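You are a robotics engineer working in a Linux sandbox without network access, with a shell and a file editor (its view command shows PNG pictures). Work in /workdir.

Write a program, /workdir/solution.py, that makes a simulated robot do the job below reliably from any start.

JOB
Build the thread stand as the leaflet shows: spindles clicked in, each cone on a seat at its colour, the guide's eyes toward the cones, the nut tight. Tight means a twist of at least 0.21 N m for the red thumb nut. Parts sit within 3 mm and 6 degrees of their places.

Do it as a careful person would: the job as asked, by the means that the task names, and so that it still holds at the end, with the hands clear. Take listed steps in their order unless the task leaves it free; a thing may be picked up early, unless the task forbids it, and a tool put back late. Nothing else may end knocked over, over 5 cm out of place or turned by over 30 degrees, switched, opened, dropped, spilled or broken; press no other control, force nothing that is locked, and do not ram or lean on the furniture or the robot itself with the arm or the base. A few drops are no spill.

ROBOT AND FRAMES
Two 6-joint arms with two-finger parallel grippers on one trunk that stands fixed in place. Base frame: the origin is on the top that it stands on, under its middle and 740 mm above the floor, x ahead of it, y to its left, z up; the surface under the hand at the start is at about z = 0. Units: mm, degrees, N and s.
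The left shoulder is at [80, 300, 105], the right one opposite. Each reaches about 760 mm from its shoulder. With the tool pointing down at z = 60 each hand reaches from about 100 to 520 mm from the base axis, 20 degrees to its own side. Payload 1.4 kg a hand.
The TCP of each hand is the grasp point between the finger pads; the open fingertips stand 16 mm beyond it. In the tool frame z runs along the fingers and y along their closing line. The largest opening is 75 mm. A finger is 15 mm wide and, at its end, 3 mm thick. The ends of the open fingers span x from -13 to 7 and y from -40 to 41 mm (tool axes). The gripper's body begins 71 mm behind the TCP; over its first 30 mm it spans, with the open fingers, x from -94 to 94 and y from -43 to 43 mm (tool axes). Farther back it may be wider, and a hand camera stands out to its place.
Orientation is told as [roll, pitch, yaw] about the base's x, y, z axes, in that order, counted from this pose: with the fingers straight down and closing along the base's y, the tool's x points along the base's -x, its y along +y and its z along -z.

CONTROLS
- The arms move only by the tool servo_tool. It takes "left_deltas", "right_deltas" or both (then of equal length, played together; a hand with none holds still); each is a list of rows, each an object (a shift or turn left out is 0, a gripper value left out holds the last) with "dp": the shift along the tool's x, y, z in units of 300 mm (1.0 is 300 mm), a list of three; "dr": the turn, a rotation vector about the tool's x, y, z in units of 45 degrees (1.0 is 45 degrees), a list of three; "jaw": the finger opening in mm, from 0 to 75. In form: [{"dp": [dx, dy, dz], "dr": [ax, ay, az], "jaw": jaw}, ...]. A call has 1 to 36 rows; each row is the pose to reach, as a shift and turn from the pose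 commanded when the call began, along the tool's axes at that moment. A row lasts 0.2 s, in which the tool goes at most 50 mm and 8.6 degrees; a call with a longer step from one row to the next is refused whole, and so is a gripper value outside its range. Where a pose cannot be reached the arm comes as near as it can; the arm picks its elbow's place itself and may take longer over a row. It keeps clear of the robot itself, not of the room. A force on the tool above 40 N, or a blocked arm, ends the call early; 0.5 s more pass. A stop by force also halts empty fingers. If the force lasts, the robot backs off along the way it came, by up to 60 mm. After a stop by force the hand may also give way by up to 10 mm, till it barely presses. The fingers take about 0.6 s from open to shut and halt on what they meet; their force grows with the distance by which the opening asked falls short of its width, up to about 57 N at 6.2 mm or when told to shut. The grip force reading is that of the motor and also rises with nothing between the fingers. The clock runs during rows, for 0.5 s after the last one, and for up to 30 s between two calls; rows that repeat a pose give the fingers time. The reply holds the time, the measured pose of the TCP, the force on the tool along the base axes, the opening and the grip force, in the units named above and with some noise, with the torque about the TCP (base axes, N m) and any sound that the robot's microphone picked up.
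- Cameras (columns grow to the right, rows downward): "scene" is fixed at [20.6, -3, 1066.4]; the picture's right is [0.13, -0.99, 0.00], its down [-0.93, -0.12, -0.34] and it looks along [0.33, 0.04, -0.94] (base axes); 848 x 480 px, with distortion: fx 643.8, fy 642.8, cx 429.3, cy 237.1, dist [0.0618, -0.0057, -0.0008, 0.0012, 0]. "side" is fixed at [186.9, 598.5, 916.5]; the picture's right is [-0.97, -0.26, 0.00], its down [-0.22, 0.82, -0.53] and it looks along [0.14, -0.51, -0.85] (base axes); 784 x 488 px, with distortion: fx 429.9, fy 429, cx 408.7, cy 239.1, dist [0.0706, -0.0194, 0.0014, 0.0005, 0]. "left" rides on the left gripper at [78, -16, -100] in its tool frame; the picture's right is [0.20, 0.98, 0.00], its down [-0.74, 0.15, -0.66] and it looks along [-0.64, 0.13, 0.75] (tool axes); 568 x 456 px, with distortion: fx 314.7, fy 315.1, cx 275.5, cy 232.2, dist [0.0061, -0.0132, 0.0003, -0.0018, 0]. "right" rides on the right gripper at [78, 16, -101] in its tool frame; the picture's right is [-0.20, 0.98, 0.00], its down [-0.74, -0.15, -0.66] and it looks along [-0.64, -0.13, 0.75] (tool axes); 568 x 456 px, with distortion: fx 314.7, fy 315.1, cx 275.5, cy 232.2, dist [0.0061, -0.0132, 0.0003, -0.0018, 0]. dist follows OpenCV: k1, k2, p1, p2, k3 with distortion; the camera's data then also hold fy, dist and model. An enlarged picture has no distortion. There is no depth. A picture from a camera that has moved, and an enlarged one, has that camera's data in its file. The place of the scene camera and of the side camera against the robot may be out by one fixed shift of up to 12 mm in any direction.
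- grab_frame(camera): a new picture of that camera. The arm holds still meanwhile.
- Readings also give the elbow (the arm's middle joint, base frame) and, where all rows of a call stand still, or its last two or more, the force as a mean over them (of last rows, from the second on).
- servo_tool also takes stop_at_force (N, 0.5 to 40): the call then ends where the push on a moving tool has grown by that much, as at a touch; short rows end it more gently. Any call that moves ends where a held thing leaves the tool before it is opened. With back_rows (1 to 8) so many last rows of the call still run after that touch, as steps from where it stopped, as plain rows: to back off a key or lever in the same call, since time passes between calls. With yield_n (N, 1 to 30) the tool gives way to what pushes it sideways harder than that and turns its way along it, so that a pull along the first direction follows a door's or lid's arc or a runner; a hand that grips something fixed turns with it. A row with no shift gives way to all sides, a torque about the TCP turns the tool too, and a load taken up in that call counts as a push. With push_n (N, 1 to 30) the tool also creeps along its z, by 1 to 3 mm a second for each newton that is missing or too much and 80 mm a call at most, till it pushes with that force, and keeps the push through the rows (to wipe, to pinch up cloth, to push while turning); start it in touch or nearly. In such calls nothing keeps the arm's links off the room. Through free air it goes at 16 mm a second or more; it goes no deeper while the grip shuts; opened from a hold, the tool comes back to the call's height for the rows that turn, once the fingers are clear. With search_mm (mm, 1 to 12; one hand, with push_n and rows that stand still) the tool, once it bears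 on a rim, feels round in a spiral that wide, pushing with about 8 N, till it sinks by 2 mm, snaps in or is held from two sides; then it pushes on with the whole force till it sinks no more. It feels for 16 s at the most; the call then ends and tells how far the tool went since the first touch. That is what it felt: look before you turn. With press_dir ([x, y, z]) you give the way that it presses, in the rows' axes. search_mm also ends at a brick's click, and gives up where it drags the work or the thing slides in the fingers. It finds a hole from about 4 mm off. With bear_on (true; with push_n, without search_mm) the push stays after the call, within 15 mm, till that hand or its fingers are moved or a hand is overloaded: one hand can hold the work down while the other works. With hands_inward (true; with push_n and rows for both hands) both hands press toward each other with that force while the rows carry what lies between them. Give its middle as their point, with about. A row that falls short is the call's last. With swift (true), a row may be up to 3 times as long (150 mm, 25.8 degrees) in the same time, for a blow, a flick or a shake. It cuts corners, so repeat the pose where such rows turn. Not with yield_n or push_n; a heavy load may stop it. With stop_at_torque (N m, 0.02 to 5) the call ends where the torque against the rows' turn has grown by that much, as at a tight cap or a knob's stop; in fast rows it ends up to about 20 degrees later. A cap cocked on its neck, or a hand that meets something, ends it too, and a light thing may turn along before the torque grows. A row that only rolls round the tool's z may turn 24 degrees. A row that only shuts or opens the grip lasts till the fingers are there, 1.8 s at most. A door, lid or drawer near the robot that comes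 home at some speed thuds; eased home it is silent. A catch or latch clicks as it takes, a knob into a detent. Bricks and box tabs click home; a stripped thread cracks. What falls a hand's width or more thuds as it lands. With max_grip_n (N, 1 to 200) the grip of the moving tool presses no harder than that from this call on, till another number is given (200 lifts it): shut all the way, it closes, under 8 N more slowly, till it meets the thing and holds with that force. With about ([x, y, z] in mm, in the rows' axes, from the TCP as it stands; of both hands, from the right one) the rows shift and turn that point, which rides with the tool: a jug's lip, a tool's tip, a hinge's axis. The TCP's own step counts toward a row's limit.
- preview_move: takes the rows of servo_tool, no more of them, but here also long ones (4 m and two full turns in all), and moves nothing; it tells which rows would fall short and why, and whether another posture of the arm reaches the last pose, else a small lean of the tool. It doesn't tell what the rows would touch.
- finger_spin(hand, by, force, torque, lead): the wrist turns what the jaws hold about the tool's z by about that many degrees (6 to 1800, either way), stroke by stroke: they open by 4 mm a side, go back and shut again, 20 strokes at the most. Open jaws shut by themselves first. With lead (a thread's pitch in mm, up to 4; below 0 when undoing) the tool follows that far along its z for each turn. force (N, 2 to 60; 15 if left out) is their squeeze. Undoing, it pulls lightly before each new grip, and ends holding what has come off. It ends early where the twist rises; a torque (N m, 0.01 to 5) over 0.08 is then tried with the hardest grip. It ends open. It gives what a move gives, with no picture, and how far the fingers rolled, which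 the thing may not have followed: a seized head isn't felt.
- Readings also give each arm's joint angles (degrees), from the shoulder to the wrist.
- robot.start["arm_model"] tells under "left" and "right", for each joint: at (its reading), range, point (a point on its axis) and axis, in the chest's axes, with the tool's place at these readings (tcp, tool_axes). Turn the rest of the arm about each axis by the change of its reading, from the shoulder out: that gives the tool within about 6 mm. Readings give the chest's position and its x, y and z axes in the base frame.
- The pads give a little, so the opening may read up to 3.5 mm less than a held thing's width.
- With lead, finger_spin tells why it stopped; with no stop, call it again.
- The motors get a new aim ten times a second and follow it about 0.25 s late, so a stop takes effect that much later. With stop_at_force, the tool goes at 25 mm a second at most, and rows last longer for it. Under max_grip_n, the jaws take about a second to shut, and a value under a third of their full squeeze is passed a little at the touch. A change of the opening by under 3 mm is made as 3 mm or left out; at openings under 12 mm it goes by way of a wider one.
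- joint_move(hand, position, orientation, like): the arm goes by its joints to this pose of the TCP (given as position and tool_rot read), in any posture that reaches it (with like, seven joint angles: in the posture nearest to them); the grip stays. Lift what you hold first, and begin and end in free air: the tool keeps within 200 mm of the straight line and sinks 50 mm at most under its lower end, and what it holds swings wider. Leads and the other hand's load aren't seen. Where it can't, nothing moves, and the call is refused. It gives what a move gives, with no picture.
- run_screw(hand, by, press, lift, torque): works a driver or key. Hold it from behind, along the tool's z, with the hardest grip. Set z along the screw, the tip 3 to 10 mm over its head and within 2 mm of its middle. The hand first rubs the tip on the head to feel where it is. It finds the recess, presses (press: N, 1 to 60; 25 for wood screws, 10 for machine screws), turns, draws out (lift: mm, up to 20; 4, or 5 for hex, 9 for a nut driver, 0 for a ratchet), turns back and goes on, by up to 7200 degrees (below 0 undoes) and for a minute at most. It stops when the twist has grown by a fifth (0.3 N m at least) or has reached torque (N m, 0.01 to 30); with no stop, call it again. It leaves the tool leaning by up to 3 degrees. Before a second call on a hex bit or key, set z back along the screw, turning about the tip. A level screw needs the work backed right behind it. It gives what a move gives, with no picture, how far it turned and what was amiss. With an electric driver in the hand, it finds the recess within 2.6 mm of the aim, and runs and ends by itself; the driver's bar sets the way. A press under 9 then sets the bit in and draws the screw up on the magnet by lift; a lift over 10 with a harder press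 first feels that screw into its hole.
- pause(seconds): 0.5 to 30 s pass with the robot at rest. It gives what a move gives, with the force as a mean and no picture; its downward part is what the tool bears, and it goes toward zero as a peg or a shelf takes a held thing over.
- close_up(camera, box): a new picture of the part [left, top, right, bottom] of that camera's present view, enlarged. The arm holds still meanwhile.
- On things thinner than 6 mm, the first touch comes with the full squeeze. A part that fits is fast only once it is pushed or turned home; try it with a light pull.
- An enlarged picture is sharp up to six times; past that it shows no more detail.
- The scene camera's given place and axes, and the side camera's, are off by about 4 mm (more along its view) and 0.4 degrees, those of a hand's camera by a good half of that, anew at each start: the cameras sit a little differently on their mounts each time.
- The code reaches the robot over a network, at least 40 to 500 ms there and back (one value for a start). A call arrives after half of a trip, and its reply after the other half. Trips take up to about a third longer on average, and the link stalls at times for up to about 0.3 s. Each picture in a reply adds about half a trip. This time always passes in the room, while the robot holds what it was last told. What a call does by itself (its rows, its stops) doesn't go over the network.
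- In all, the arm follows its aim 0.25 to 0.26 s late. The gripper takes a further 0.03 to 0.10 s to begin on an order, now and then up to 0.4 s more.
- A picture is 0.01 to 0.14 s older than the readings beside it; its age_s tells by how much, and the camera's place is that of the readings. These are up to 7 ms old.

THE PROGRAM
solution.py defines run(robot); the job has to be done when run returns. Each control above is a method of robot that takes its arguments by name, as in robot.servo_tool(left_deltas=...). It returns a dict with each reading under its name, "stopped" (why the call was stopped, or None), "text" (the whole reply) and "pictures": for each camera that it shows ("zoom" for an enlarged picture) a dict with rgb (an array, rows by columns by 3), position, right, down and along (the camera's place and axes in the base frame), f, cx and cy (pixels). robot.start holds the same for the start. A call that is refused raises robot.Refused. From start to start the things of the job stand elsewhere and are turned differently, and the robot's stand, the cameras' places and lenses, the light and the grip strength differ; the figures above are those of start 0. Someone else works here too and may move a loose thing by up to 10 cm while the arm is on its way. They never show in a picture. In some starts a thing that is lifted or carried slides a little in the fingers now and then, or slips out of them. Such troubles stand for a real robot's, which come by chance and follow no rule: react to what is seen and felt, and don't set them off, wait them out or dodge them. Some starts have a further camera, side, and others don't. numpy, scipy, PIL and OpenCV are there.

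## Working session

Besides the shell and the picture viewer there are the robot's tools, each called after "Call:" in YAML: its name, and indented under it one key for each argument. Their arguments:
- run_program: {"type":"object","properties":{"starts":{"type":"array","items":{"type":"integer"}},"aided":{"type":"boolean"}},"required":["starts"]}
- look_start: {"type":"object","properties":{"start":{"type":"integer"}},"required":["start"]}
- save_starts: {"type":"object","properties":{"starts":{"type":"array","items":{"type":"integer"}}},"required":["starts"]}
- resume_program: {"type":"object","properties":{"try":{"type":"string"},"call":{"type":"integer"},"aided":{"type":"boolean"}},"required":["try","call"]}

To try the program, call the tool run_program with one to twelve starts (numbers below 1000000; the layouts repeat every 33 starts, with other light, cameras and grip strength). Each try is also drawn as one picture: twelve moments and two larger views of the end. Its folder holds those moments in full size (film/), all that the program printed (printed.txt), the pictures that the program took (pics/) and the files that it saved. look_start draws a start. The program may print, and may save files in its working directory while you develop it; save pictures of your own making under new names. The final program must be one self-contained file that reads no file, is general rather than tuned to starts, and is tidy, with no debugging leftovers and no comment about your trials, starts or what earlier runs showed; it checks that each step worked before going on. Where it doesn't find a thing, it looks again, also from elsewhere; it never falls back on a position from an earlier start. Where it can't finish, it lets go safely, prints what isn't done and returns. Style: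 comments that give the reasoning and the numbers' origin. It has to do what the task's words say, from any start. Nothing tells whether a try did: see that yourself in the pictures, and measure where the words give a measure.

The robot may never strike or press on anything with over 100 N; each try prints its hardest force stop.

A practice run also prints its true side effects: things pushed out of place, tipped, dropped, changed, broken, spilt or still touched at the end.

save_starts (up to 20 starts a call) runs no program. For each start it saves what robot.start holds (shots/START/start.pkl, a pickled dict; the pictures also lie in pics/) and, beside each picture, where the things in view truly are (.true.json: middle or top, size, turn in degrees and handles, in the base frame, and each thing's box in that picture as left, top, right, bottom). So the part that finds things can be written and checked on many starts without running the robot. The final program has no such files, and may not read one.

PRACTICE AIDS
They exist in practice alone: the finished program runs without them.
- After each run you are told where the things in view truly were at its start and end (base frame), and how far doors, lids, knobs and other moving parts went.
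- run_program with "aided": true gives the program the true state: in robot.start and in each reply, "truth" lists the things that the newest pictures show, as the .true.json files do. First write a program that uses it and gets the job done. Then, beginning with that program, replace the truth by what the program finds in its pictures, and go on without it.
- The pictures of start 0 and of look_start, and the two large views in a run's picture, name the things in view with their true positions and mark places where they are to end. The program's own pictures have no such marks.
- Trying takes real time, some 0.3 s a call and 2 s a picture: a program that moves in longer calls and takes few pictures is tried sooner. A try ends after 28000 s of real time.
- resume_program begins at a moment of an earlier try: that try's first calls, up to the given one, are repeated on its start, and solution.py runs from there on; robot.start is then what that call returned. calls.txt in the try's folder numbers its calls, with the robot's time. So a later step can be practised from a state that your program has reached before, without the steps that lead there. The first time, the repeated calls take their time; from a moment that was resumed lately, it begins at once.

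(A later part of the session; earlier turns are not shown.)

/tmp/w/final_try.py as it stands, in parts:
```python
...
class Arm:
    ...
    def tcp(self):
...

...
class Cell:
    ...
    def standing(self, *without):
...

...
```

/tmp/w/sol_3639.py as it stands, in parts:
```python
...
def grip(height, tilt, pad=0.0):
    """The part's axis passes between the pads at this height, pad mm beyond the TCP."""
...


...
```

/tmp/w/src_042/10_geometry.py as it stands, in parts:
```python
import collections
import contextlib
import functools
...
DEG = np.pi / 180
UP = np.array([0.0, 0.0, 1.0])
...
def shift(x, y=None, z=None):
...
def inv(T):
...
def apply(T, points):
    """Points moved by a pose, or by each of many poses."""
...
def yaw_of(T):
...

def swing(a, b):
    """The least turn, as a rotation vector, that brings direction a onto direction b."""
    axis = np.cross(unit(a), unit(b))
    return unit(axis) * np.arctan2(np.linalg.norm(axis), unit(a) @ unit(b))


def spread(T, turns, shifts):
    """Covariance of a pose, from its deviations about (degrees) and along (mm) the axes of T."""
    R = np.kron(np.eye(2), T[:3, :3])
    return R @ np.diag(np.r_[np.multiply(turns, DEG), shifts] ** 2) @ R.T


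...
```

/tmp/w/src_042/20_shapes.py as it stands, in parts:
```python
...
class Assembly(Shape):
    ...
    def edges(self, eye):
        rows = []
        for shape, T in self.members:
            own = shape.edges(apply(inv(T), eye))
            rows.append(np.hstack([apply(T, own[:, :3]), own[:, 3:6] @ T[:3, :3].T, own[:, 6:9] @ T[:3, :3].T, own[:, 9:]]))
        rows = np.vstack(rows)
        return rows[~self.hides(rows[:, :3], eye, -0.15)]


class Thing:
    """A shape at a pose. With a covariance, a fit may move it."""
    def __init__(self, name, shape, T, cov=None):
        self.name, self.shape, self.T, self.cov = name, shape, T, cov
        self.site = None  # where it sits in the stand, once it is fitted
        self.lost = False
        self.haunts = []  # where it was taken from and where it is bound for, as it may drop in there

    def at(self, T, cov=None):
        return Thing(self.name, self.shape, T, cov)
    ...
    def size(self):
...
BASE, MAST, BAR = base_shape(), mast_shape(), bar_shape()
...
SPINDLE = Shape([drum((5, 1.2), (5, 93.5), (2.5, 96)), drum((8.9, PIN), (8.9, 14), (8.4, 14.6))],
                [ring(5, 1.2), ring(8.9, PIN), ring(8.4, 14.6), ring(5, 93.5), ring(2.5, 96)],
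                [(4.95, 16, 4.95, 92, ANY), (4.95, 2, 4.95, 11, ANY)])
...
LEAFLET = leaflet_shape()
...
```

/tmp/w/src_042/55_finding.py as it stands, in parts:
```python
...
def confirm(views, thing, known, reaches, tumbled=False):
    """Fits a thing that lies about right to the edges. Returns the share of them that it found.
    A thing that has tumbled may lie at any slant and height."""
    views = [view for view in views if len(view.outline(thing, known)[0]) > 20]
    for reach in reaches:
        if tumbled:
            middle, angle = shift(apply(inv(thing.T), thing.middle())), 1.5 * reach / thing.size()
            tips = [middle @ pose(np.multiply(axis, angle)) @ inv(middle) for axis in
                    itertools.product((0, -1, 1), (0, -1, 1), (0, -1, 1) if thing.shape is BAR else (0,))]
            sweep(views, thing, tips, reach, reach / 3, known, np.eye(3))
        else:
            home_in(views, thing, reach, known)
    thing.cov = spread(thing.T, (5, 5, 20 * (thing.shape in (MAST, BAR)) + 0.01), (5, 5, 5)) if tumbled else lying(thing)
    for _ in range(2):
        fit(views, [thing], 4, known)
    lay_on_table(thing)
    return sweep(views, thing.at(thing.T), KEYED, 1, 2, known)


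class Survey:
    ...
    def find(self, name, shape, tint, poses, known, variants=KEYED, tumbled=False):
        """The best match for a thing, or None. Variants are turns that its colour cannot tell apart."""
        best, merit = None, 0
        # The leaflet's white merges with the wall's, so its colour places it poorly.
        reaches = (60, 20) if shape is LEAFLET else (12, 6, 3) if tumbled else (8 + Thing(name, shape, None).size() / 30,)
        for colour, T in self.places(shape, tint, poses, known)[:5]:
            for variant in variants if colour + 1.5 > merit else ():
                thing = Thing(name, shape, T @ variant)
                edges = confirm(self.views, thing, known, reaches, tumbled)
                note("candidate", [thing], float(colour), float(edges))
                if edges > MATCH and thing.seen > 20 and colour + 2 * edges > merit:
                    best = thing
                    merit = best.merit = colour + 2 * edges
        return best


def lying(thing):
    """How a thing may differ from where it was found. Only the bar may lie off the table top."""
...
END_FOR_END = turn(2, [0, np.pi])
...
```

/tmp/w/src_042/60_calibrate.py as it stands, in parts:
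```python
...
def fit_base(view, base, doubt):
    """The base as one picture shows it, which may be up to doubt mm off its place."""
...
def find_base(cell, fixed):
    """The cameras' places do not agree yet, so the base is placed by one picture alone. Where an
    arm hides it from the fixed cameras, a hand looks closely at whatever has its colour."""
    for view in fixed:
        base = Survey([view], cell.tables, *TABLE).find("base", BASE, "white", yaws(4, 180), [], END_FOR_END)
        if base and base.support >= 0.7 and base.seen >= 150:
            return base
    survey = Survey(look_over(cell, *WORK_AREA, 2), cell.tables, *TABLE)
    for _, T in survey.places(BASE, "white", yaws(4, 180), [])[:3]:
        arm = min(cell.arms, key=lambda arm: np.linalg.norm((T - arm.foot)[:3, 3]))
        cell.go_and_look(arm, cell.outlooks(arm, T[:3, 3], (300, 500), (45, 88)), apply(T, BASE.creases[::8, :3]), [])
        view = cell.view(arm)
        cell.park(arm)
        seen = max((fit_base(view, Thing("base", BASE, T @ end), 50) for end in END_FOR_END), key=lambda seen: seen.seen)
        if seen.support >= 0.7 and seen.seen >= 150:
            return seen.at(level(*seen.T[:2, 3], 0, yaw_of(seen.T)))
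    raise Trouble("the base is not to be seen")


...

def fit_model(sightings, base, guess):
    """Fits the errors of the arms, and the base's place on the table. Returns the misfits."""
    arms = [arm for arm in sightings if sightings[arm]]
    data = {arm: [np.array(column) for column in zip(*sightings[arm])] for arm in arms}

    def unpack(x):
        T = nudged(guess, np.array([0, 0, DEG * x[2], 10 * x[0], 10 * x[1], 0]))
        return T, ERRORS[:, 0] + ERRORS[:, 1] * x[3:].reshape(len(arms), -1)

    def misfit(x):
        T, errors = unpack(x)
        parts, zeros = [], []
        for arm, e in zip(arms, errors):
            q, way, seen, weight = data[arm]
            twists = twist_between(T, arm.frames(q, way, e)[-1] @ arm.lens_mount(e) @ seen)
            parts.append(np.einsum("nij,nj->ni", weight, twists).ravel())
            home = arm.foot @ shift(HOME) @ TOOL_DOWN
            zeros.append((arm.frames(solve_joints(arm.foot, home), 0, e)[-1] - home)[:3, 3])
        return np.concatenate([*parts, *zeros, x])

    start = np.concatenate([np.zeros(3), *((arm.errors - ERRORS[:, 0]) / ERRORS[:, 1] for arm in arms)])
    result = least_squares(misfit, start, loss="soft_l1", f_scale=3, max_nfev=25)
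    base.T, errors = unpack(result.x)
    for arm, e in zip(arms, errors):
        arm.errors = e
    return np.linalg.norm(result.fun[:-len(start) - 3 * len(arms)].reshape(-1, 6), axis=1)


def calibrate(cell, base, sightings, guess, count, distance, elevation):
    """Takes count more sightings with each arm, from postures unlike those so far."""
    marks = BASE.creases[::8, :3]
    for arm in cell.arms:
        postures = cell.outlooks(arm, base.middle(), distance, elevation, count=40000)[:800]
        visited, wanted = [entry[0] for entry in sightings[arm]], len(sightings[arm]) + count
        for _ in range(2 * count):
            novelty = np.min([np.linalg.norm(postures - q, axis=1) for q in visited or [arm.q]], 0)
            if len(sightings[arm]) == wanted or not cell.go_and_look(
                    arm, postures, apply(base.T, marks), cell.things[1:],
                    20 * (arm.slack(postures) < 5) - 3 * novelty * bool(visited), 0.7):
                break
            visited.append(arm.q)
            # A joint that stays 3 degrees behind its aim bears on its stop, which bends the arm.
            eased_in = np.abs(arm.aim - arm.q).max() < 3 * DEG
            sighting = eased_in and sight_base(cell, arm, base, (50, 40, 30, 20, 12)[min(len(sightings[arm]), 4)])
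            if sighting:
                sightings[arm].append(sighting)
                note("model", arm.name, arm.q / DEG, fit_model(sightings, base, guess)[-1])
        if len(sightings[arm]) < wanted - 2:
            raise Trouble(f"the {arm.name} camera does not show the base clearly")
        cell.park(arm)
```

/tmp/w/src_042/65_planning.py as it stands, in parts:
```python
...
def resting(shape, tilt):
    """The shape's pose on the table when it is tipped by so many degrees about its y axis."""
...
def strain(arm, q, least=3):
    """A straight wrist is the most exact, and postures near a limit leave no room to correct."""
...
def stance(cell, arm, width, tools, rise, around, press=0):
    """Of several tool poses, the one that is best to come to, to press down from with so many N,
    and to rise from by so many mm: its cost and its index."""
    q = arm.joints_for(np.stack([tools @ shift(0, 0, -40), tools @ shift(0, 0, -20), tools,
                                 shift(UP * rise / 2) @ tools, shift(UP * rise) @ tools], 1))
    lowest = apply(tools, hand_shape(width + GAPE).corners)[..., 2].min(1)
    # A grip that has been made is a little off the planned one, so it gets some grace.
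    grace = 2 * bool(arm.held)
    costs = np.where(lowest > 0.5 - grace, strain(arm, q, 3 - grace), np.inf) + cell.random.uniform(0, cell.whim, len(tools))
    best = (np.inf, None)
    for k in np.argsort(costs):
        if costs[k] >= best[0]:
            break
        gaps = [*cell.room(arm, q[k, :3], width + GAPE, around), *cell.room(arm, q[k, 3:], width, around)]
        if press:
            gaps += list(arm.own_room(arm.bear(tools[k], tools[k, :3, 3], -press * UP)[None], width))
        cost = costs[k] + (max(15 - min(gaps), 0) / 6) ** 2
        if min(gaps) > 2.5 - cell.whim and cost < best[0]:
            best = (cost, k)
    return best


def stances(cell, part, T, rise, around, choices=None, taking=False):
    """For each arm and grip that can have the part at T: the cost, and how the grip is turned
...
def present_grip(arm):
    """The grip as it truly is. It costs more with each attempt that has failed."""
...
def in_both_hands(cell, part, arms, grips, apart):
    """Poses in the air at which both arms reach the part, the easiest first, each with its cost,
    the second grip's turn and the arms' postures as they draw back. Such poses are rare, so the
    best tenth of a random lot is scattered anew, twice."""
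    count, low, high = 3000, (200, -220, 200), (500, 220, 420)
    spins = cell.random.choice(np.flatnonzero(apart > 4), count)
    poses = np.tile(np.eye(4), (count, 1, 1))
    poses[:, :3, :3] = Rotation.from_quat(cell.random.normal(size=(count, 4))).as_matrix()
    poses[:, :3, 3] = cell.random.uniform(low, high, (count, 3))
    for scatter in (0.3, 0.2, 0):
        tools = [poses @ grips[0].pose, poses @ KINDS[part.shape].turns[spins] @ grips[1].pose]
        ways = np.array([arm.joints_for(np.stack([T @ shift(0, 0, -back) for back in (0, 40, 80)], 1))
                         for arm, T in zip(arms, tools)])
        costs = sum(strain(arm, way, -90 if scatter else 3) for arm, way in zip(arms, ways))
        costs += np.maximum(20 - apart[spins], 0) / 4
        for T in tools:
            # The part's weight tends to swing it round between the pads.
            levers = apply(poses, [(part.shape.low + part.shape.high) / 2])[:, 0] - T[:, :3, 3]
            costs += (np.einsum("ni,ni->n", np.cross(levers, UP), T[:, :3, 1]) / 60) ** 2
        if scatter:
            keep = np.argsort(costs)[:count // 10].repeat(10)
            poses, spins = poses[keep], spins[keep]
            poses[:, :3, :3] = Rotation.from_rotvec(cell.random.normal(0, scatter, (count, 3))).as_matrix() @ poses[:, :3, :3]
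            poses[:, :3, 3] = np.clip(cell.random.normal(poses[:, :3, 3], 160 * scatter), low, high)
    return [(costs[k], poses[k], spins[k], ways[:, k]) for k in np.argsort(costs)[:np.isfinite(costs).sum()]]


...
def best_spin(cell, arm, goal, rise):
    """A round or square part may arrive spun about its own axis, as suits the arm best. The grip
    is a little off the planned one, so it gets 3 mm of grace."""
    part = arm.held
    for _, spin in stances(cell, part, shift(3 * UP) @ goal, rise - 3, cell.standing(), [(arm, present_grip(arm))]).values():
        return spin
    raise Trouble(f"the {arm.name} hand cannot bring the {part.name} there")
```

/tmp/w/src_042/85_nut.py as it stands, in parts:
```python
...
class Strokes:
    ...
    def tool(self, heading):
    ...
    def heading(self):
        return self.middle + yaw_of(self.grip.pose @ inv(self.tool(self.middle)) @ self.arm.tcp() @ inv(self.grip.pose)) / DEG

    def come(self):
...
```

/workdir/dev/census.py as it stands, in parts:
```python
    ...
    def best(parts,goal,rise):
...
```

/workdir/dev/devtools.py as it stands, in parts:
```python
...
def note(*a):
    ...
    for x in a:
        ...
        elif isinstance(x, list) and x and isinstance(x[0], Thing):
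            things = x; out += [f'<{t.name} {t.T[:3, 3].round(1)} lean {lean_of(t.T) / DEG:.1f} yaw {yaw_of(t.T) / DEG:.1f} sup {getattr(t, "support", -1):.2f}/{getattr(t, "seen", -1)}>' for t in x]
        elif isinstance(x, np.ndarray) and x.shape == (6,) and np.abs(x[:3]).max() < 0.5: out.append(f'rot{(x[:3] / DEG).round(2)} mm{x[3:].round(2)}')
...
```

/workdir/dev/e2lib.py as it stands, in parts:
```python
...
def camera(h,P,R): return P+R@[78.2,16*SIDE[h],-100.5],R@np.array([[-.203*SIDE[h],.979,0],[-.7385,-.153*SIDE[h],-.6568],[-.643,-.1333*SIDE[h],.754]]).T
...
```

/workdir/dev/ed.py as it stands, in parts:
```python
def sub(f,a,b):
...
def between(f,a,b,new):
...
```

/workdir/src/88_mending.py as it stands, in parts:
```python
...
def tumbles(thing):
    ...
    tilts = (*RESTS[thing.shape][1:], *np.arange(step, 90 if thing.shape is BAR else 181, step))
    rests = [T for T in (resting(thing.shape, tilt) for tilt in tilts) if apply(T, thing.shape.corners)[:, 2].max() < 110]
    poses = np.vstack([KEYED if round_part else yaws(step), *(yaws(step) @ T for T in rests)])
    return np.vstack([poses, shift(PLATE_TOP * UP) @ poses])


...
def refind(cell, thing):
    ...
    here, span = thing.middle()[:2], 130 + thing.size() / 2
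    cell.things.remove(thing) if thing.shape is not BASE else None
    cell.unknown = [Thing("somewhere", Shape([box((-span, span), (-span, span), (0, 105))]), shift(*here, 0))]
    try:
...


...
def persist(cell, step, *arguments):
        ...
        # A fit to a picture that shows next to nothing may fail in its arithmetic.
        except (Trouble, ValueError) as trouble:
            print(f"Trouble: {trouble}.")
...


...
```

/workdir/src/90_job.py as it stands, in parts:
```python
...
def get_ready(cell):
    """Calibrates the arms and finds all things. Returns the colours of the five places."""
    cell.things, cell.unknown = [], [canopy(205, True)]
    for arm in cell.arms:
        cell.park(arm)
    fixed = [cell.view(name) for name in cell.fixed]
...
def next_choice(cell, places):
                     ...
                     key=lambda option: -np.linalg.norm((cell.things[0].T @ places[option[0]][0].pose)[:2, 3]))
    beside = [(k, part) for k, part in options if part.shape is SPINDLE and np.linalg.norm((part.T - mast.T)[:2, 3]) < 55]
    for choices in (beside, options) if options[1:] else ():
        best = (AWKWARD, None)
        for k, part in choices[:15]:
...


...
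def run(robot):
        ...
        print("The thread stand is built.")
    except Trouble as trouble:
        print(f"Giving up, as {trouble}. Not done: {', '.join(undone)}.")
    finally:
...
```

```bash
cd /workdir; cat > /tmp/w/e1.py <<'EOF'
exec(open('/workdir/dev/ed.py').read())
sub('10_geometry.py','import collections\nimport contextlib','''"""Builds the thread stand: spindles, seats, cones by colour, mast, guide bar and thumb nut.

The arms' readings are some mm and degrees off, which is more than the fits allow. So each arm is
first calibrated by its own camera. After that, every grip and every fit is lined up in pictures that
show the part together with what is round it, and is checked before the next step begins.
"""
import collections
import contextlib''')
between('10_geometry.py','def swing(a, b):','def spread(','')
sub('20_shapes.py','''            rows.append(np.hstack([apply(T, own[:, :3]), own[:, 3:6] @ T[:3, :3].T, own[:, 6:9] @ T[:3, :3].T, own[:, 9:]]))
''','''            tangents, outwards = own[:, 3:6] @ T[:3, :3].T, own[:, 6:9] @ T[:3, :3].T
            rows.append(np.hstack([apply(T, own[:, :3]), tangents, outwards, own[:, 9:]]))
''')
sub('20_shapes.py','''        self.haunts = []  # where it was taken from and where it is bound for, as it may drop in there
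''','''        self.haunts = []  # where it was taken from and where it is bound for, as it may drop in there
        self.showing = self.seen = self.support = self.posterior = None  # what the last fit made of it
''')
sub('55_finding.py','''    thing.cov = spread(thing.T, (5, 5, 20 * (thing.shape in (MAST, BAR)) + 0.01), (5, 5, 5)) if tumbled else lying(thing)
''','''    spin = 20 if thing.shape in (MAST, BAR) else 0.01
    thing.cov = spread(thing.T, (5, 5, spin), (5, 5, 5)) if tumbled else lying(thing)
''')
sub('55_finding.py','''        # The leaflet's white merges with the wall's, so its colour places it poorly.
        reaches = (60, 20) if shape is LEAFLET else (12, 6, 3) if tumbled else (8 + Thing(name, shape, None).size() / 30,)
''','''        reaches = (12, 6, 3) if tumbled else (8 + np.linalg.norm(shape.high - shape.low) / 30,)
        if shape is LEAFLET:
            # Its white merges with the wall's, so its colour places it poorly.
            reaches = (60, 20)
''')
sub('55_finding.py','''                    best = thing
                    merit = best.merit = colour + 2 * edges
''','''                    best, merit = thing, colour + 2 * edges
''')
sub('60_calibrate.py','''        seen = max((fit_base(view, Thing("base", BASE, T @ end), 50) for end in END_FOR_END), key=lambda seen: seen.seen)
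''','''        ways = [fit_base(view, Thing("base", BASE, T @ end), 50) for end in END_FOR_END]
        seen = max(ways, key=lambda way: way.seen)
''')
sub('60_calibrate.py','''"""Fits the errors of the arms, and the base's place on the table. Returns the misfits."""''','''"""Fits the errors of the arms, and the base's place on the table."""''')
sub('60_calibrate.py','''    return np.linalg.norm(result.fun[:-len(start) - 3 * len(arms)].reshape(-1, 6), axis=1)
''','')
sub('60_calibrate.py','''                note("model", arm.name, arm.q / DEG, fit_model(sightings, base, guess)[-1])
''','''                fit_model(sightings, base, guess)
                note("model", arm.name, arm.q / DEG)
''')
sub('65_planning.py','''    costs = np.where(lowest > 0.5 - grace, strain(arm, q, 3 - grace), np.inf) + cell.random.uniform(0, cell.whim, len(tools))
''','''    costs = np.where(lowest > 0.5 - grace, strain(arm, q, 3 - grace), np.inf)
    costs += cell.random.uniform(0, cell.whim, len(tools))
''')
sub('65_planning.py','''            poses[:, :3, :3] = Rotation.from_rotvec(cell.random.normal(0, scatter, (count, 3))).as_matrix() @ poses[:, :3, :3]
''','''            tips = Rotation.from_rotvec(cell.random.normal(0, scatter, (count, 3))).as_matrix()
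            poses[:, :3, :3] = tips @ poses[:, :3, :3]
''')
sub('65_planning.py','''    part = arm.held
    for _, spin in stances(cell, part, shift(3 * UP) @ goal, rise - 3, cell.standing(), [(arm, present_grip(arm))]).values():
''','''    part, choices = arm.held, [(arm, present_grip(arm))]
    for _, spin in stances(cell, part, shift(3 * UP) @ goal, rise - 3, cell.standing(), choices).values():
''')
sub('85_nut.py','''        return self.middle + yaw_of(self.grip.pose @ inv(self.tool(self.middle)) @ self.arm.tcp() @ inv(self.grip.pose)) / DEG
''','''        turned = self.grip.pose @ inv(self.tool(self.middle)) @ self.arm.tcp() @ inv(self.grip.pose)
        return self.middle + yaw_of(turned) / DEG
''')
sub('88_mending.py','''    rests = [T for T in (resting(thing.shape, tilt) for tilt in tilts) if apply(T, thing.shape.corners)[:, 2].max() < 110]
''','''    rests = [resting(thing.shape, tilt) for tilt in tilts]
    rests = [T for T in rests if apply(T, thing.shape.corners)[:, 2].max() < 110]
''')
sub('88_mending.py','''    cell.things.remove(thing) if thing.shape is not BASE else None
''','''    # While it is sought, all the room round its last place stands for it. The base keeps its rank.
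    sought = [thing] * (thing.shape is not BASE)
    cell.things = [other for other in cell.things if other not in sought]
''')
sub('88_mending.py','''        cell.unknown = []
        cell.things.append(thing) if thing.shape is not BASE else None
''','''        cell.unknown, cell.things = [], cell.things + sought
''')
sub('88_mending.py','''        except (Trouble, ValueError) as trouble:''','''        except (Trouble, ValueError, IndexError) as trouble:''')
sub('90_job.py','''    beside = [(k, part) for k, part in options if part.shape is SPINDLE and np.linalg.norm((part.T - mast.T)[:2, 3]) < 55]
''','''    beside = [(k, part) for k, part in options
              if part.shape is SPINDLE and np.linalg.norm((part.T - mast.T)[:2, 3]) < 55]
''')
sub('90_job.py','''    except Trouble as trouble:
        print(f"Giving up''','''    except (Trouble, ValueError, IndexError) as trouble:
        print(f"Giving up''')
EOF
python3 /tmp/w/e1.py; grep -n "getattr(t" dev/devtools.py | cut -c1-60; sed -i 's/getattr(t, "support", -1)/(t.support if t.support is not None else -1)/; s/getattr(t, "seen", -1)/t.seen/' dev/devtools.py; python3 dev/final.py /tmp/w/final_try.py; grep -n "things\b.*=" src/*.py | head -20; cat dev/tf.py; cat dev/fakepatch.py
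```

```text
43:            things = x; out += [f'<{t.name} {t.T[:3, 3].r
unused local places {'score'}
undefined set()
2732 lines
src/30_vision.py:66:    def ignore(self, things, ignored=1):
src/30_vision.py:202:def fit(views, things, reach=2.5, others=(), priors=None):
src/50_cell.py:42:        self.things, self.tables, self.clicks = [], {}, 0
src/50_cell.py:200:    def sight(self, arm, q, points, things, farthest=np.inf):
src/50_cell.py:209:    def go_and_look(self, arm, postures, points, things, costs=0.0, needed=0.85):
src/70_handling.py:223:        cell.things[0].lost = True
src/88_mending.py:90:    cell.things = [other for other in cell.things if other not in sought]
src/88_mending.py:102:        cell.unknown, cell.things = [], cell.things + sought
src/90_job.py:11:    cell.things, cell.unknown = [], [canopy(205, True)]
src/90_job.py:17:    cell.things, guess, sightings = [base], base.T, {arm: [] for arm in cell.arms}
src/90_job.py:31:        things = find_all(cell, views)
src/90_job.py:35:            cell.things, cell.unknown = things, []
import sys; sys.path.insert(0,'/workdir/dev')
from fake import *
m=load_module(); m.ECHO[0]=True; m.DRAW[0]=False
if len(sys.argv)>2: exec(sys.argv[2])
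m.run(Fake(int(sys.argv[1]),m))
import os
m.sight_offered=lambda *a:None
m.sight_standing=lambda cell,arm,part,drift,reach:drift
_j=m.Arm.jaws
def jaws(s,opening,rows=4,**k):
    _j(s,opening if opening>0 or 'max_grip_n' not in k else W[0],rows)
W=[10]; m.Arm.jaws=jaws
_p=m.take_hold
def take_hold(cell,arm,part,G): W[0]=G.width; _p(cell,arm,part,G)
m.take_hold=take_hold
m.sight_work=lambda cell,eyes,target,*a: target
_c=m.click_home
def click_home(arm,goal):
    arm.cell.robot.r.state['text']='heard: snap'; _c(arm,goal); arm.cell.robot.r.state['text']=''
m.click_home=click_home
m.measure=lambda cell,arm,part,site:0
def look(s): s.height=0; s.askew=-2
m.Strokes.look=look
m.Strokes.tighten=lambda s,free:None
m.save_state=lambda *a:None
def get_ready(cell):
    import glob
    n=int(sys.argv[1]); cell.unknown=[]
    extra=pickle.load(open('/workdir/dev/extra.pkl','rb')).get(n%33,{})
    cell.things=m.truth_world(cell.robot.start['truth'],**extra); return list(m.THREADS[:2])+['yellow','purple','black']
m.ready=get_ready
_t=m.Cell.travel
def travel(cell,arm,goal,opening=None):
    try: _t(cell,arm,goal,opening)
    except m.Trouble as e:
        if 'no free way' in str(e):
            np=m.np; print('NOWAY',arm.name,(arm.q/m.DEG).round(),(goal/m.DEG).round(),'held',arm.held and arm.held.name,'other',(cell.other(arm).q/m.DEG).round())
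            for d in list(m.itertools.islice(cell.detours(arm,goal),6)):
                rows=cell.rows_through(arm,[arm.q,*d,goal]); print('NOWAY  ',cell.room(arm,np.vstack([arm.q,rows]),opening).round().astype(int).tolist())
        raise
m.Cell.travel=travel
def look_over(cell,low,high,times): return []
if os.environ.get('DROPFAKE'):
    def refind(cell,thing):
        T=next(m.free_spots(cell,thing,cell.standing(thing))); thing.T=T@m.turn(2,1.)@m.resting(thing.shape,m.RESTS[thing.shape][-1] if thing.shape in (m.SPINDLE,m.MAST,m.CONE) else 0)
    m.refind=refind
```

```bash
cd /workdir; time bash dev/dryall.sh 2 27; python3 dev/final.py; python3 -c "
import ast;ast.parse(open('/workdir/solution.py').read())"; grep -nE "note\(|checkpoint|traceback|pickle|open\(|truth" solution.py; grep -nE "#.*(trial|start [0-9]|run [0-9]|earlier|tried|tries)" solution.py
```

```text
2: sp 1.5 r30|sp 0.8 r20|sp 5.2 r50|sp 0.7 r10|sp 0.6 r20|se 2.6 r30|se 2.2 r20|se 1.7 r10|se 3.0 r0|se 1.8 r10|c 0.3 r35|c 1.0 l45|c 0.0 r25|c 0.0 r25|c 0.0 l25|mast 0.9 r30|relay bar 10.2 4.3 'left' 360. 180.|bar 2.2 r35|nut 1.6 r26|strokes r 342.5 432.5|turn bar 6 np.float64(1.4), np.float64(1.6), np.float64(1.7)| fitted 18 calls 741 clock 1125 real 146 cpu 138 
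27: stage nut inf 2.0 150. -60.|sp 1.6 r30|sp 0.6 r10|sp 0.9 r20|sp 0.5 r10|sp 5.1 r60|se 1.7 l10|se 1.7 r10|se 2.1 r20|se 1.7 r10|se 2.4 r20|c 1.3 l15|c 0.3 l35|c 0.0 l25|c 0.0 l25|c 0.0 r25|mast 1.0 r30|relay bar 10.9 5.9 'left' 360. 420.|bar 3.0 l41|nut 1.7 l32|strokes l 360.0 450.0|turn bar 6 np.float64(2.0), np.float64(2.0), np.float64(2.3)| fitted 18 calls 700 clock 1100 real 213 cpu 200 
unused local places {'score'}
undefined set()
2732 lines
real	3m35.120s
user	5m30.856s
sys	0m9.414s
```

Call:
run_program:
  starts: [200,205,210,215,221,226]
  aided: false

```text
start 200: the program ran to its end; ended at 1821 s after 808 calls; force stops 0; side effects: none; picture: runs/043_start200/film.png
truly, at the start (base frame, mm): thread stand base middle [375.0, -68.0, 20.0], turned 12.0 degrees; grey cone seat middle [371.0, -221.0, 17.0], turned 24.0 degrees; teal thread cone middle [306.0, 426.0, 50.0], turned -95.0 degrees; grey cone seat middle [181.0, -297.0, 17.0], turned -113.0 degrees; pink thread cone middle [328.0, 149.0, 50.0], turned -110.0 degrees; grey cone seat middle [271.0, -591.0, 17.0], turned -60.0 degrees; yellow thread cone middle [163.0, 129.0, 50.0], turned -162.0 degrees; grey cone seat middle [349.0, -331.0, 17.0], turned 63.0 degrees; purple thread cone middle [314.0, 324.0, 50.0], turned -64.0 degrees; grey cone seat middle [265.0, -386.0, 17.0], turned 90.0 degrees; black thread cone middle [243.0, 121.0, 50.0], turned 78.0 degrees; square mast middle [485.0, -515.0, 104.0], turned -90.0 degrees; thread guide bar middle [572.0, 198.0, 9.0], turned -5.0 degrees; steel spindle middle [485.0, -305.0, 57.0], turned 90.0 degrees; steel spindle middle [485.0, -347.0, 57.0], turned 90.0 degrees; steel spindle middle [485.0, -389.0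, 57.0], turned 90.0 degrees
truly, at the end (base frame, mm): thread stand base middle [375.0, -68.0, 20.0], turned 12.0 degrees; grey cone seat middle [519.0, -60.0, 38.0], turned 53.0 degrees; teal thread cone middle [237.0, -118.0, 75.0], turned 178.0 degrees; grey cone seat middle [238.0, -118.0, 38.0], turned 2.0 degrees; pink thread cone middle [310.0, -102.0, 75.0], turned -132.0 degrees; grey cone seat middle [309.0, -104.0, 38.0], turned 12.0 degrees; yellow thread cone middle [379.0, -90.0, 75.0], turned 144.0 degrees; grey cone seat middle [379.0, -89.0, 38.0], turned 77.0 degrees; purple thread cone middle [448.0, -75.0, 75.0], turned -140.0 degrees; grey cone seat middle [449.0, -75.0, 38.0], turned 148.0 degrees; black thread cone middle [518.0, -61.0, 75.0], turned 29.0 degrees; square mast middle [366.0, -29.0, 103.0], turned -79.0 degrees; thread guide bar middle [368.0, -41.0, 177.0], turned 11.0 degrees; steel spindle middle [520.0, -60.0, 55.0], turned 132.0 degrees; steel spindle middle [450.0, -75.0, 55.0], turned 132.0 degrees; steel spindle middle [309.0, -104.0, 55.0], turned 147.0 degrees
Trouble: the seat is not where it was.
The thread stand is built.

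start 205: the program ran to its end; ended at 1721 s after 811 calls; force stops 0; side effects: none; picture: runs/043_start205/film.png
truly, at the start (base frame, mm): thread stand base middle [370.0, -150.0, 20.0], turned -90.0 degrees; grey cone seat middle [181.0, -392.0, 17.0], turned 134.0 degrees; teal thread cone middle [292.0, 301.0, 50.0], turned 3.0 degrees; grey cone seat middle [224.0, -507.0, 17.0], turned 65.0 degrees; pink thread cone middle [412.0, 132.0, 50.0], turned 93.0 degrees; grey cone seat middle [117.0, -589.0, 17.0], turned -149.0 degrees; yellow thread cone middle [140.0, -2.0, 50.0], turned -151.0 degrees; grey cone seat middle [394.0, -414.0, 17.0], turned -5.0 degrees; purple thread cone middle [303.0, 202.0, 50.0], turned 151.0 degrees; grey cone seat middle [409.0, -623.0, 17.0], turned 119.0 degrees; black thread cone middle [150.0, 165.0, 50.0], turned -95.0 degrees; square mast middle [485.0, -565.0, 104.0], turned -90.0 degrees; thread guide bar middle [518.0, -34.0, 18.0], turned 90.0 degrees; steel spindle middle [485.0, -355.0, 57.0], turned 90.0 degrees; steel spindle middle [485.0, -397.0, 57.0], turned 90.0 degrees; steel spindle middle [485.0, -439.0, 57.0], turned 90.0 degrees
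truly, at the end (base frame, mm): thread stand base middle [370.0, -150.0, 20.0], turned -90.0 degrees; grey cone seat middle [348.0, -5.0, 38.0], turned -106.0 degrees; teal thread cone middle [348.0, -5.0, 75.0], turned -48.0 degrees; grey cone seat middle [347.0, -222.0, 38.0], turned 124.0 degrees; pink thread cone middle [347.0, -76.0, 75.0], turned 72.0 degrees; grey cone seat middle [348.0, -77.0, 38.0], turned -41.0 degrees; yellow thread cone middle [346.0, -151.0, 75.0], turned -175.0 degrees; grey cone seat middle [347.0, -294.0, 38.0], turned 7.0 degrees; purple thread cone middle [346.0, -223.0, 75.0], turned 82.0 degrees; grey cone seat middle [347.0, -151.0, 38.0], turned -175.0 degrees; black thread cone middle [346.0, -293.0, 75.0], turned -173.0 degrees; square mast middle [410.0, -150.0, 103.0], turned -92.0 degrees; thread guide bar middle [398.0, -149.0, 177.0], turned -91.0 degrees; steel spindle middle [348.0, -294.0, 55.0], turned 105.0 degrees; steel spindle middle [348.0, -222.0, 55.0], turned 120.0 degrees; steel spindle middle [348.0, -150.0, 55.0], turned 135.0 degrees
Trouble: the bar has slipped out of the fingers.
The thread stand is built.

start 210: the program ran to its end; ended at 1745 s after 838 calls; force stops 0; side effects: none; picture: runs/043_start210/film.png
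truly, at the start (base frame, mm): thread stand base middle [317.0, -219.0, 20.0], turned -90.0 degrees; grey cone seat middle [229.0, -498.0, 17.0], turned -35.0 degrees; teal thread cone middle [217.0, 188.0, 50.0], turned -160.0 degrees; grey cone seat middle [49.0, -434.0, 17.0], turned -41.0 degrees; pink thread cone middle [304.0, 44.0, 50.0], turned 84.0 degrees; grey cone seat middle [167.0, -616.0, 17.0], turned 149.0 degrees; yellow thread cone middle [188.0, -52.0, 50.0], turned 106.0 degrees; grey cone seat middle [368.0, -465.0, 17.0], turned -111.0 degrees; purple thread cone middle [324.0, 160.0, 50.0], turned 119.0 degrees; grey cone seat middle [293.0, -648.0, 17.0], turned -21.0 degrees; black thread cone middle [162.0, 96.0, 50.0], turned 63.0 degrees; square mast middle [435.0, -665.0, 104.0], turned -90.0 degrees; thread guide bar middle [512.0, -107.0, 6.0], turned -92.0 degrees; steel spindle middle [435.0, -455.0, 57.0], turned 90.0 degrees; steel spindle middle [435.0, -497.0, 57.0], turned 90.0 degrees; steel spindle middle [435.0, -539.0, 57.0], turned 90.0 degrees
truly, at the end (base frame, mm): thread stand base middle [317.0, -219.0, 20.0], turned -90.0 degrees; grey cone seat middle [296.0, -291.0, 38.0], turned 13.0 degrees; teal thread cone middle [293.0, -75.0, 75.0], turned -179.0 degrees; grey cone seat middle [294.0, -75.0, 38.0], turned 123.0 degrees; pink thread cone middle [293.0, -147.0, 75.0], turned 87.0 degrees; grey cone seat middle [294.0, -147.0, 38.0], turned -105.0 degrees; yellow thread cone middle [296.0, -218.0, 75.0], turned 82.0 degrees; grey cone seat middle [295.0, -363.0, 38.0], turned -110.0 degrees; purple thread cone middle [295.0, -291.0, 75.0], turned 46.0 degrees; grey cone seat middle [296.0, -219.0,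 38.0], turned 48.0 degrees; black thread cone middle [294.0, -364.0, 75.0], turned -25.0 degrees; square mast middle [358.0, -219.0, 103.0], turned -91.0 degrees; thread guide bar middle [345.0, -218.0, 177.0], turned -91.0 degrees; steel spindle middle [296.0, -363.0, 55.0], turned 91.0 degrees; steel spindle middle [296.0, -291.0, 55.0], turned 106.0 degrees; steel spindle middle [295.0, -219.0, 55.0], turned 120.0 degrees
Trouble: the seat is not where it was.
The thread stand is built.

start 215: the program ran to its end; ended at 1698 s after 782 calls; force stops 0; side effects: none; picture: runs/043_start215/film.png
truly, at the start (base frame, mm): thread stand base middle [362.0, -212.0, 20.0], turned -90.0 degrees; grey cone seat middle [151.0, -400.0, 17.0], turned 118.0 degrees; teal thread cone middle [248.0, 210.0, 50.0], turned 74.0 degrees; grey cone seat middle [138.0, -523.0, 17.0], turned 128.0 degrees; pink thread cone middle [341.0, 57.0, 50.0], turned 86.0 degrees; grey cone seat middle [126.0, -638.0, 17.0], turned 76.0 degrees; yellow thread cone middle [92.0, -91.0, 50.0], turned -133.0 degrees; grey cone seat middle [319.0, -482.0, 17.0], turned -13.0 degrees; purple thread cone middle [321.0, 190.0, 50.0], turned 96.0 degrees; grey cone seat middle [303.0, -617.0, 17.0], turned 4.0 degrees; black thread cone middle [212.0, -10.0, 50.0], turned -132.0 degrees; square mast middle [485.0, -615.0, 104.0], turned -90.0 degrees; thread guide bar middle [455.0, 142.0, 6.0], turned 89.0 degrees; steel spindle middle [485.0, -405.0, 57.0], turned 90.0 degrees; steel spindle middle [485.0, -447.0, 57.0], turned 90.0 degrees; steel spindle middle [485.0, -489.0, 57.0], turned 90.0 degrees
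truly, at the end (base frame, mm): thread stand base middle [362.0, -212.0, 20.0], turned -90.0 degrees; grey cone seat middle [340.0, -284.0, 38.0], turned 102.0 degrees; teal thread cone middle [340.0, -69.0, 75.0], turned 9.0 degrees; grey cone seat middle [340.0, -212.0, 38.0], turned -141.0 degrees; pink thread cone middle [341.0, -141.0, 75.0], turned 75.0 degrees; grey cone seat middle [339.0, -68.0, 38.0], turned -172.0 degrees; yellow thread cone middle [339.0, -213.0, 75.0], turned 160.0 degrees; grey cone seat middle [341.0, -356.0, 38.0], turned 3.0 degrees; purple thread cone middle [339.0, -285.0, 75.0], turned 27.0 degrees; grey cone seat middle [340.0, -140.0, 38.0], turned 77.0 degrees; black thread cone middle [340.0, -356.0, 75.0], turned 151.0 degrees; square mast middle [402.0, -212.0, 103.0], turned -92.0 degrees; thread guide bar middle [390.0, -212.0, 177.0], turned -91.0 degrees; steel spindle middle [341.0, -356.0, 55.0], turned 90.0 degrees; steel spindle middle [341.0, -284.0, 55.0], turned 105.0 degrees; steel spindle middle [340.0, -212.0, 55.0], turned 120.0 degrees
Trouble: the nut is not where it was.
The thread stand is built.

start 221: the program ran to its end; ended at 1872 s after 788 calls; force stops 0; side effects: none; picture: runs/043_start221/film.png
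truly, at the start (base frame, mm): thread stand base middle [364.0, -80.0, 20.0], turned -96.0 degrees; grey cone seat middle [192.0, -268.0, 17.0], turned -44.0 degrees; teal thread cone middle [305.0, 447.0, 50.0], turned -109.0 degrees; grey cone seat middle [206.0, -360.0, 17.0], turned 74.0 degrees; pink thread cone middle [415.0, 185.0, 50.0], turned 131.0 degrees; grey cone seat middle [209.0, -449.0, 17.0], turned 132.0 degrees; yellow thread cone middle [230.0, 174.0, 50.0], turned 76.0 degrees; grey cone seat middle [406.0, -322.0, 17.0], turned -34.0 degrees; purple thread cone middle [345.0, 336.0, 50.0], turned 59.0 degrees; grey cone seat middle [418.0, -405.0, 17.0], turned 97.0 degrees; black thread cone middle [233.0, 294.0, 50.0], turned -81.0 degrees; square mast middle [485.0, -465.0, 104.0], turned -90.0 degrees; thread guide bar middle [487.0, 200.0, 20.0], turned -90.0 degrees; steel spindle middle [485.0, -255.0, 57.0], turned 90.0 degrees; steel spindle middle [485.0, -297.0, 57.0], turned 90.0 degrees; steel spindle middle [485.0, -339.0, 57.0], turned 90.0 degrees
truly, at the end (base frame, mm): thread stand base middle [364.0, -80.0, 20.0], turned -96.0 degrees; grey cone seat middle [357.0, 66.0, 38.0], turned 10.0 degrees; teal thread cone middle [355.0, 66.0, 75.0], turned -166.0 degrees; grey cone seat middle [349.0, -6.0, 38.0], turned 159.0 degrees; pink thread cone middle [349.0, -5.0, 75.0], turned 103.0 degrees; grey cone seat middle [341.0, -78.0, 38.0], turned -156.0 degrees; yellow thread cone middle [340.0, -79.0, 75.0], turned 64.0 degrees; grey cone seat middle [326.0, -221.0, 38.0], turned -14.0 degrees; purple thread cone middle [333.0, -148.0, 75.0], turned 3.0 degrees; grey cone seat middle [334.0, -149.0, 38.0], turned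 118.0 degrees; black thread cone middle [325.0, -220.0, 75.0], turned -139.0 degrees; square mast middle [404.0, -84.0, 103.0], turned -97.0 degrees; thread guide bar middle [392.0, -83.0, 177.0], turned -97.0 degrees; steel spindle middle [327.0, -221.0, 55.0], turned 69.0 degrees; steel spindle middle [334.0, -149.0, 55.0], turned 69.0 degrees; steel spindle middle [342.0, -78.0, 55.0], turned 144.0 degrees
The thread stand is built.

start 226: the program ran to its end; ended at 1544 s after 759 calls; force stops 0; side effects: none; picture: runs/043_start226/film.png
truly, at the start (base frame, mm): thread stand base middle [313.0, -166.0, 20.0], turned 164.0 degrees; grey cone seat middle [249.0, -439.0, 17.0], turned 78.0 degrees; teal thread cone middle [208.0, 194.0, 50.0], turned 41.0 degrees; grey cone seat middle [130.0, -441.0, 17.0], turned 152.0 degrees; pink thread cone middle [325.0, 33.0, 50.0], turned -10.0 degrees; grey cone seat middle [269.0, -636.0, 17.0], turned 1.0 degrees; yellow thread cone middle [236.0, 21.0, 50.0], turned -72.0 degrees; grey cone seat middle [369.0, -387.0, 17.0], turned 80.0 degrees; purple thread cone middle [404.0, 51.0, 50.0], turned 166.0 degrees; grey cone seat middle [387.0, -505.0, 17.0], turned 153.0 degrees; black thread cone middle [95.0, 33.0, 50.0], turned 137.0 degrees; square mast middle [485.0, -615.0, 104.0], turned -90.0 degrees; thread guide bar middle [547.0, -23.0, 6.0], turned -89.0 degrees; steel spindle middle [485.0, -405.0, 57.0], turned 90.0 degrees; steel spindle middle [485.0, -447.0, 57.0], turned 90.0 degrees; steel spindle middle [485.0, -489.0, 57.0], turned 90.0 degrees
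truly, at the end (base frame, mm): thread stand base middle [313.0, -166.0, 20.0], turned 164.0 degrees; grey cone seat middle [319.0, -145.0, 38.0], turned 164.0 degrees; teal thread cone middle [456.0, -186.0, 75.0], turned -20.0 degrees; grey cone seat middle [181.0, -104.0, 38.0], turned -133.0 degrees; pink thread cone middle [387.0, -166.0, 75.0], turned -43.0 degrees; grey cone seat middle [250.0, -124.0, 38.0], turned 104.0 degrees; yellow thread cone middle [318.0, -144.0, 75.0], turned -97.0 degrees; grey cone seat middle [457.0, -186.0, 38.0], turned 109.0 degrees; purple thread cone middle [249.0, -123.0, 75.0], turned 135.0 degrees; grey cone seat middle [388.0, -165.0, 38.0], turned -135.0 degrees; black thread cone middle [182.0, -103.0, 75.0], turned -163.0 degrees; square mast middle [302.0, -204.0, 103.0], turned -108.0 degrees; thread guide bar middle [306.0, -193.0, 177.0], turned 161.0 degrees; steel spindle middle [389.0, -165.0, 55.0], turned 119.0 degrees; steel spindle middle [319.0, -145.0, 55.0], turned 133.0 degrees; steel spindle middle [250.0, -124.0, 55.0], turned 149.0 degrees
The thread stand is built.
```

```bash
cd /workdir; python3 dev/final.py /tmp/w/final_try.py; cmp solution.py /tmp/w/final_try.py && echo same; md5sum solution.py; cp solution.py /tmp/w/final_043.py; ls runs/043_start226; ls runs/043_start226/film
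```

```text
unused local places {'score'}
undefined set()
2732 lines
same
2803d33752ff09ee2e20984dabfd8673  solution.py
calls.txt
film
film.png
pics
printed.txt
solution.py
00_0s.png
01_36s.png
02_100s.png
03_146s.png
04_216s.png
05_373s.png
06_511s.png
07_794s.png
08_930s.png
09_1088s.png
10_1341s.png
11_1544s.png
```

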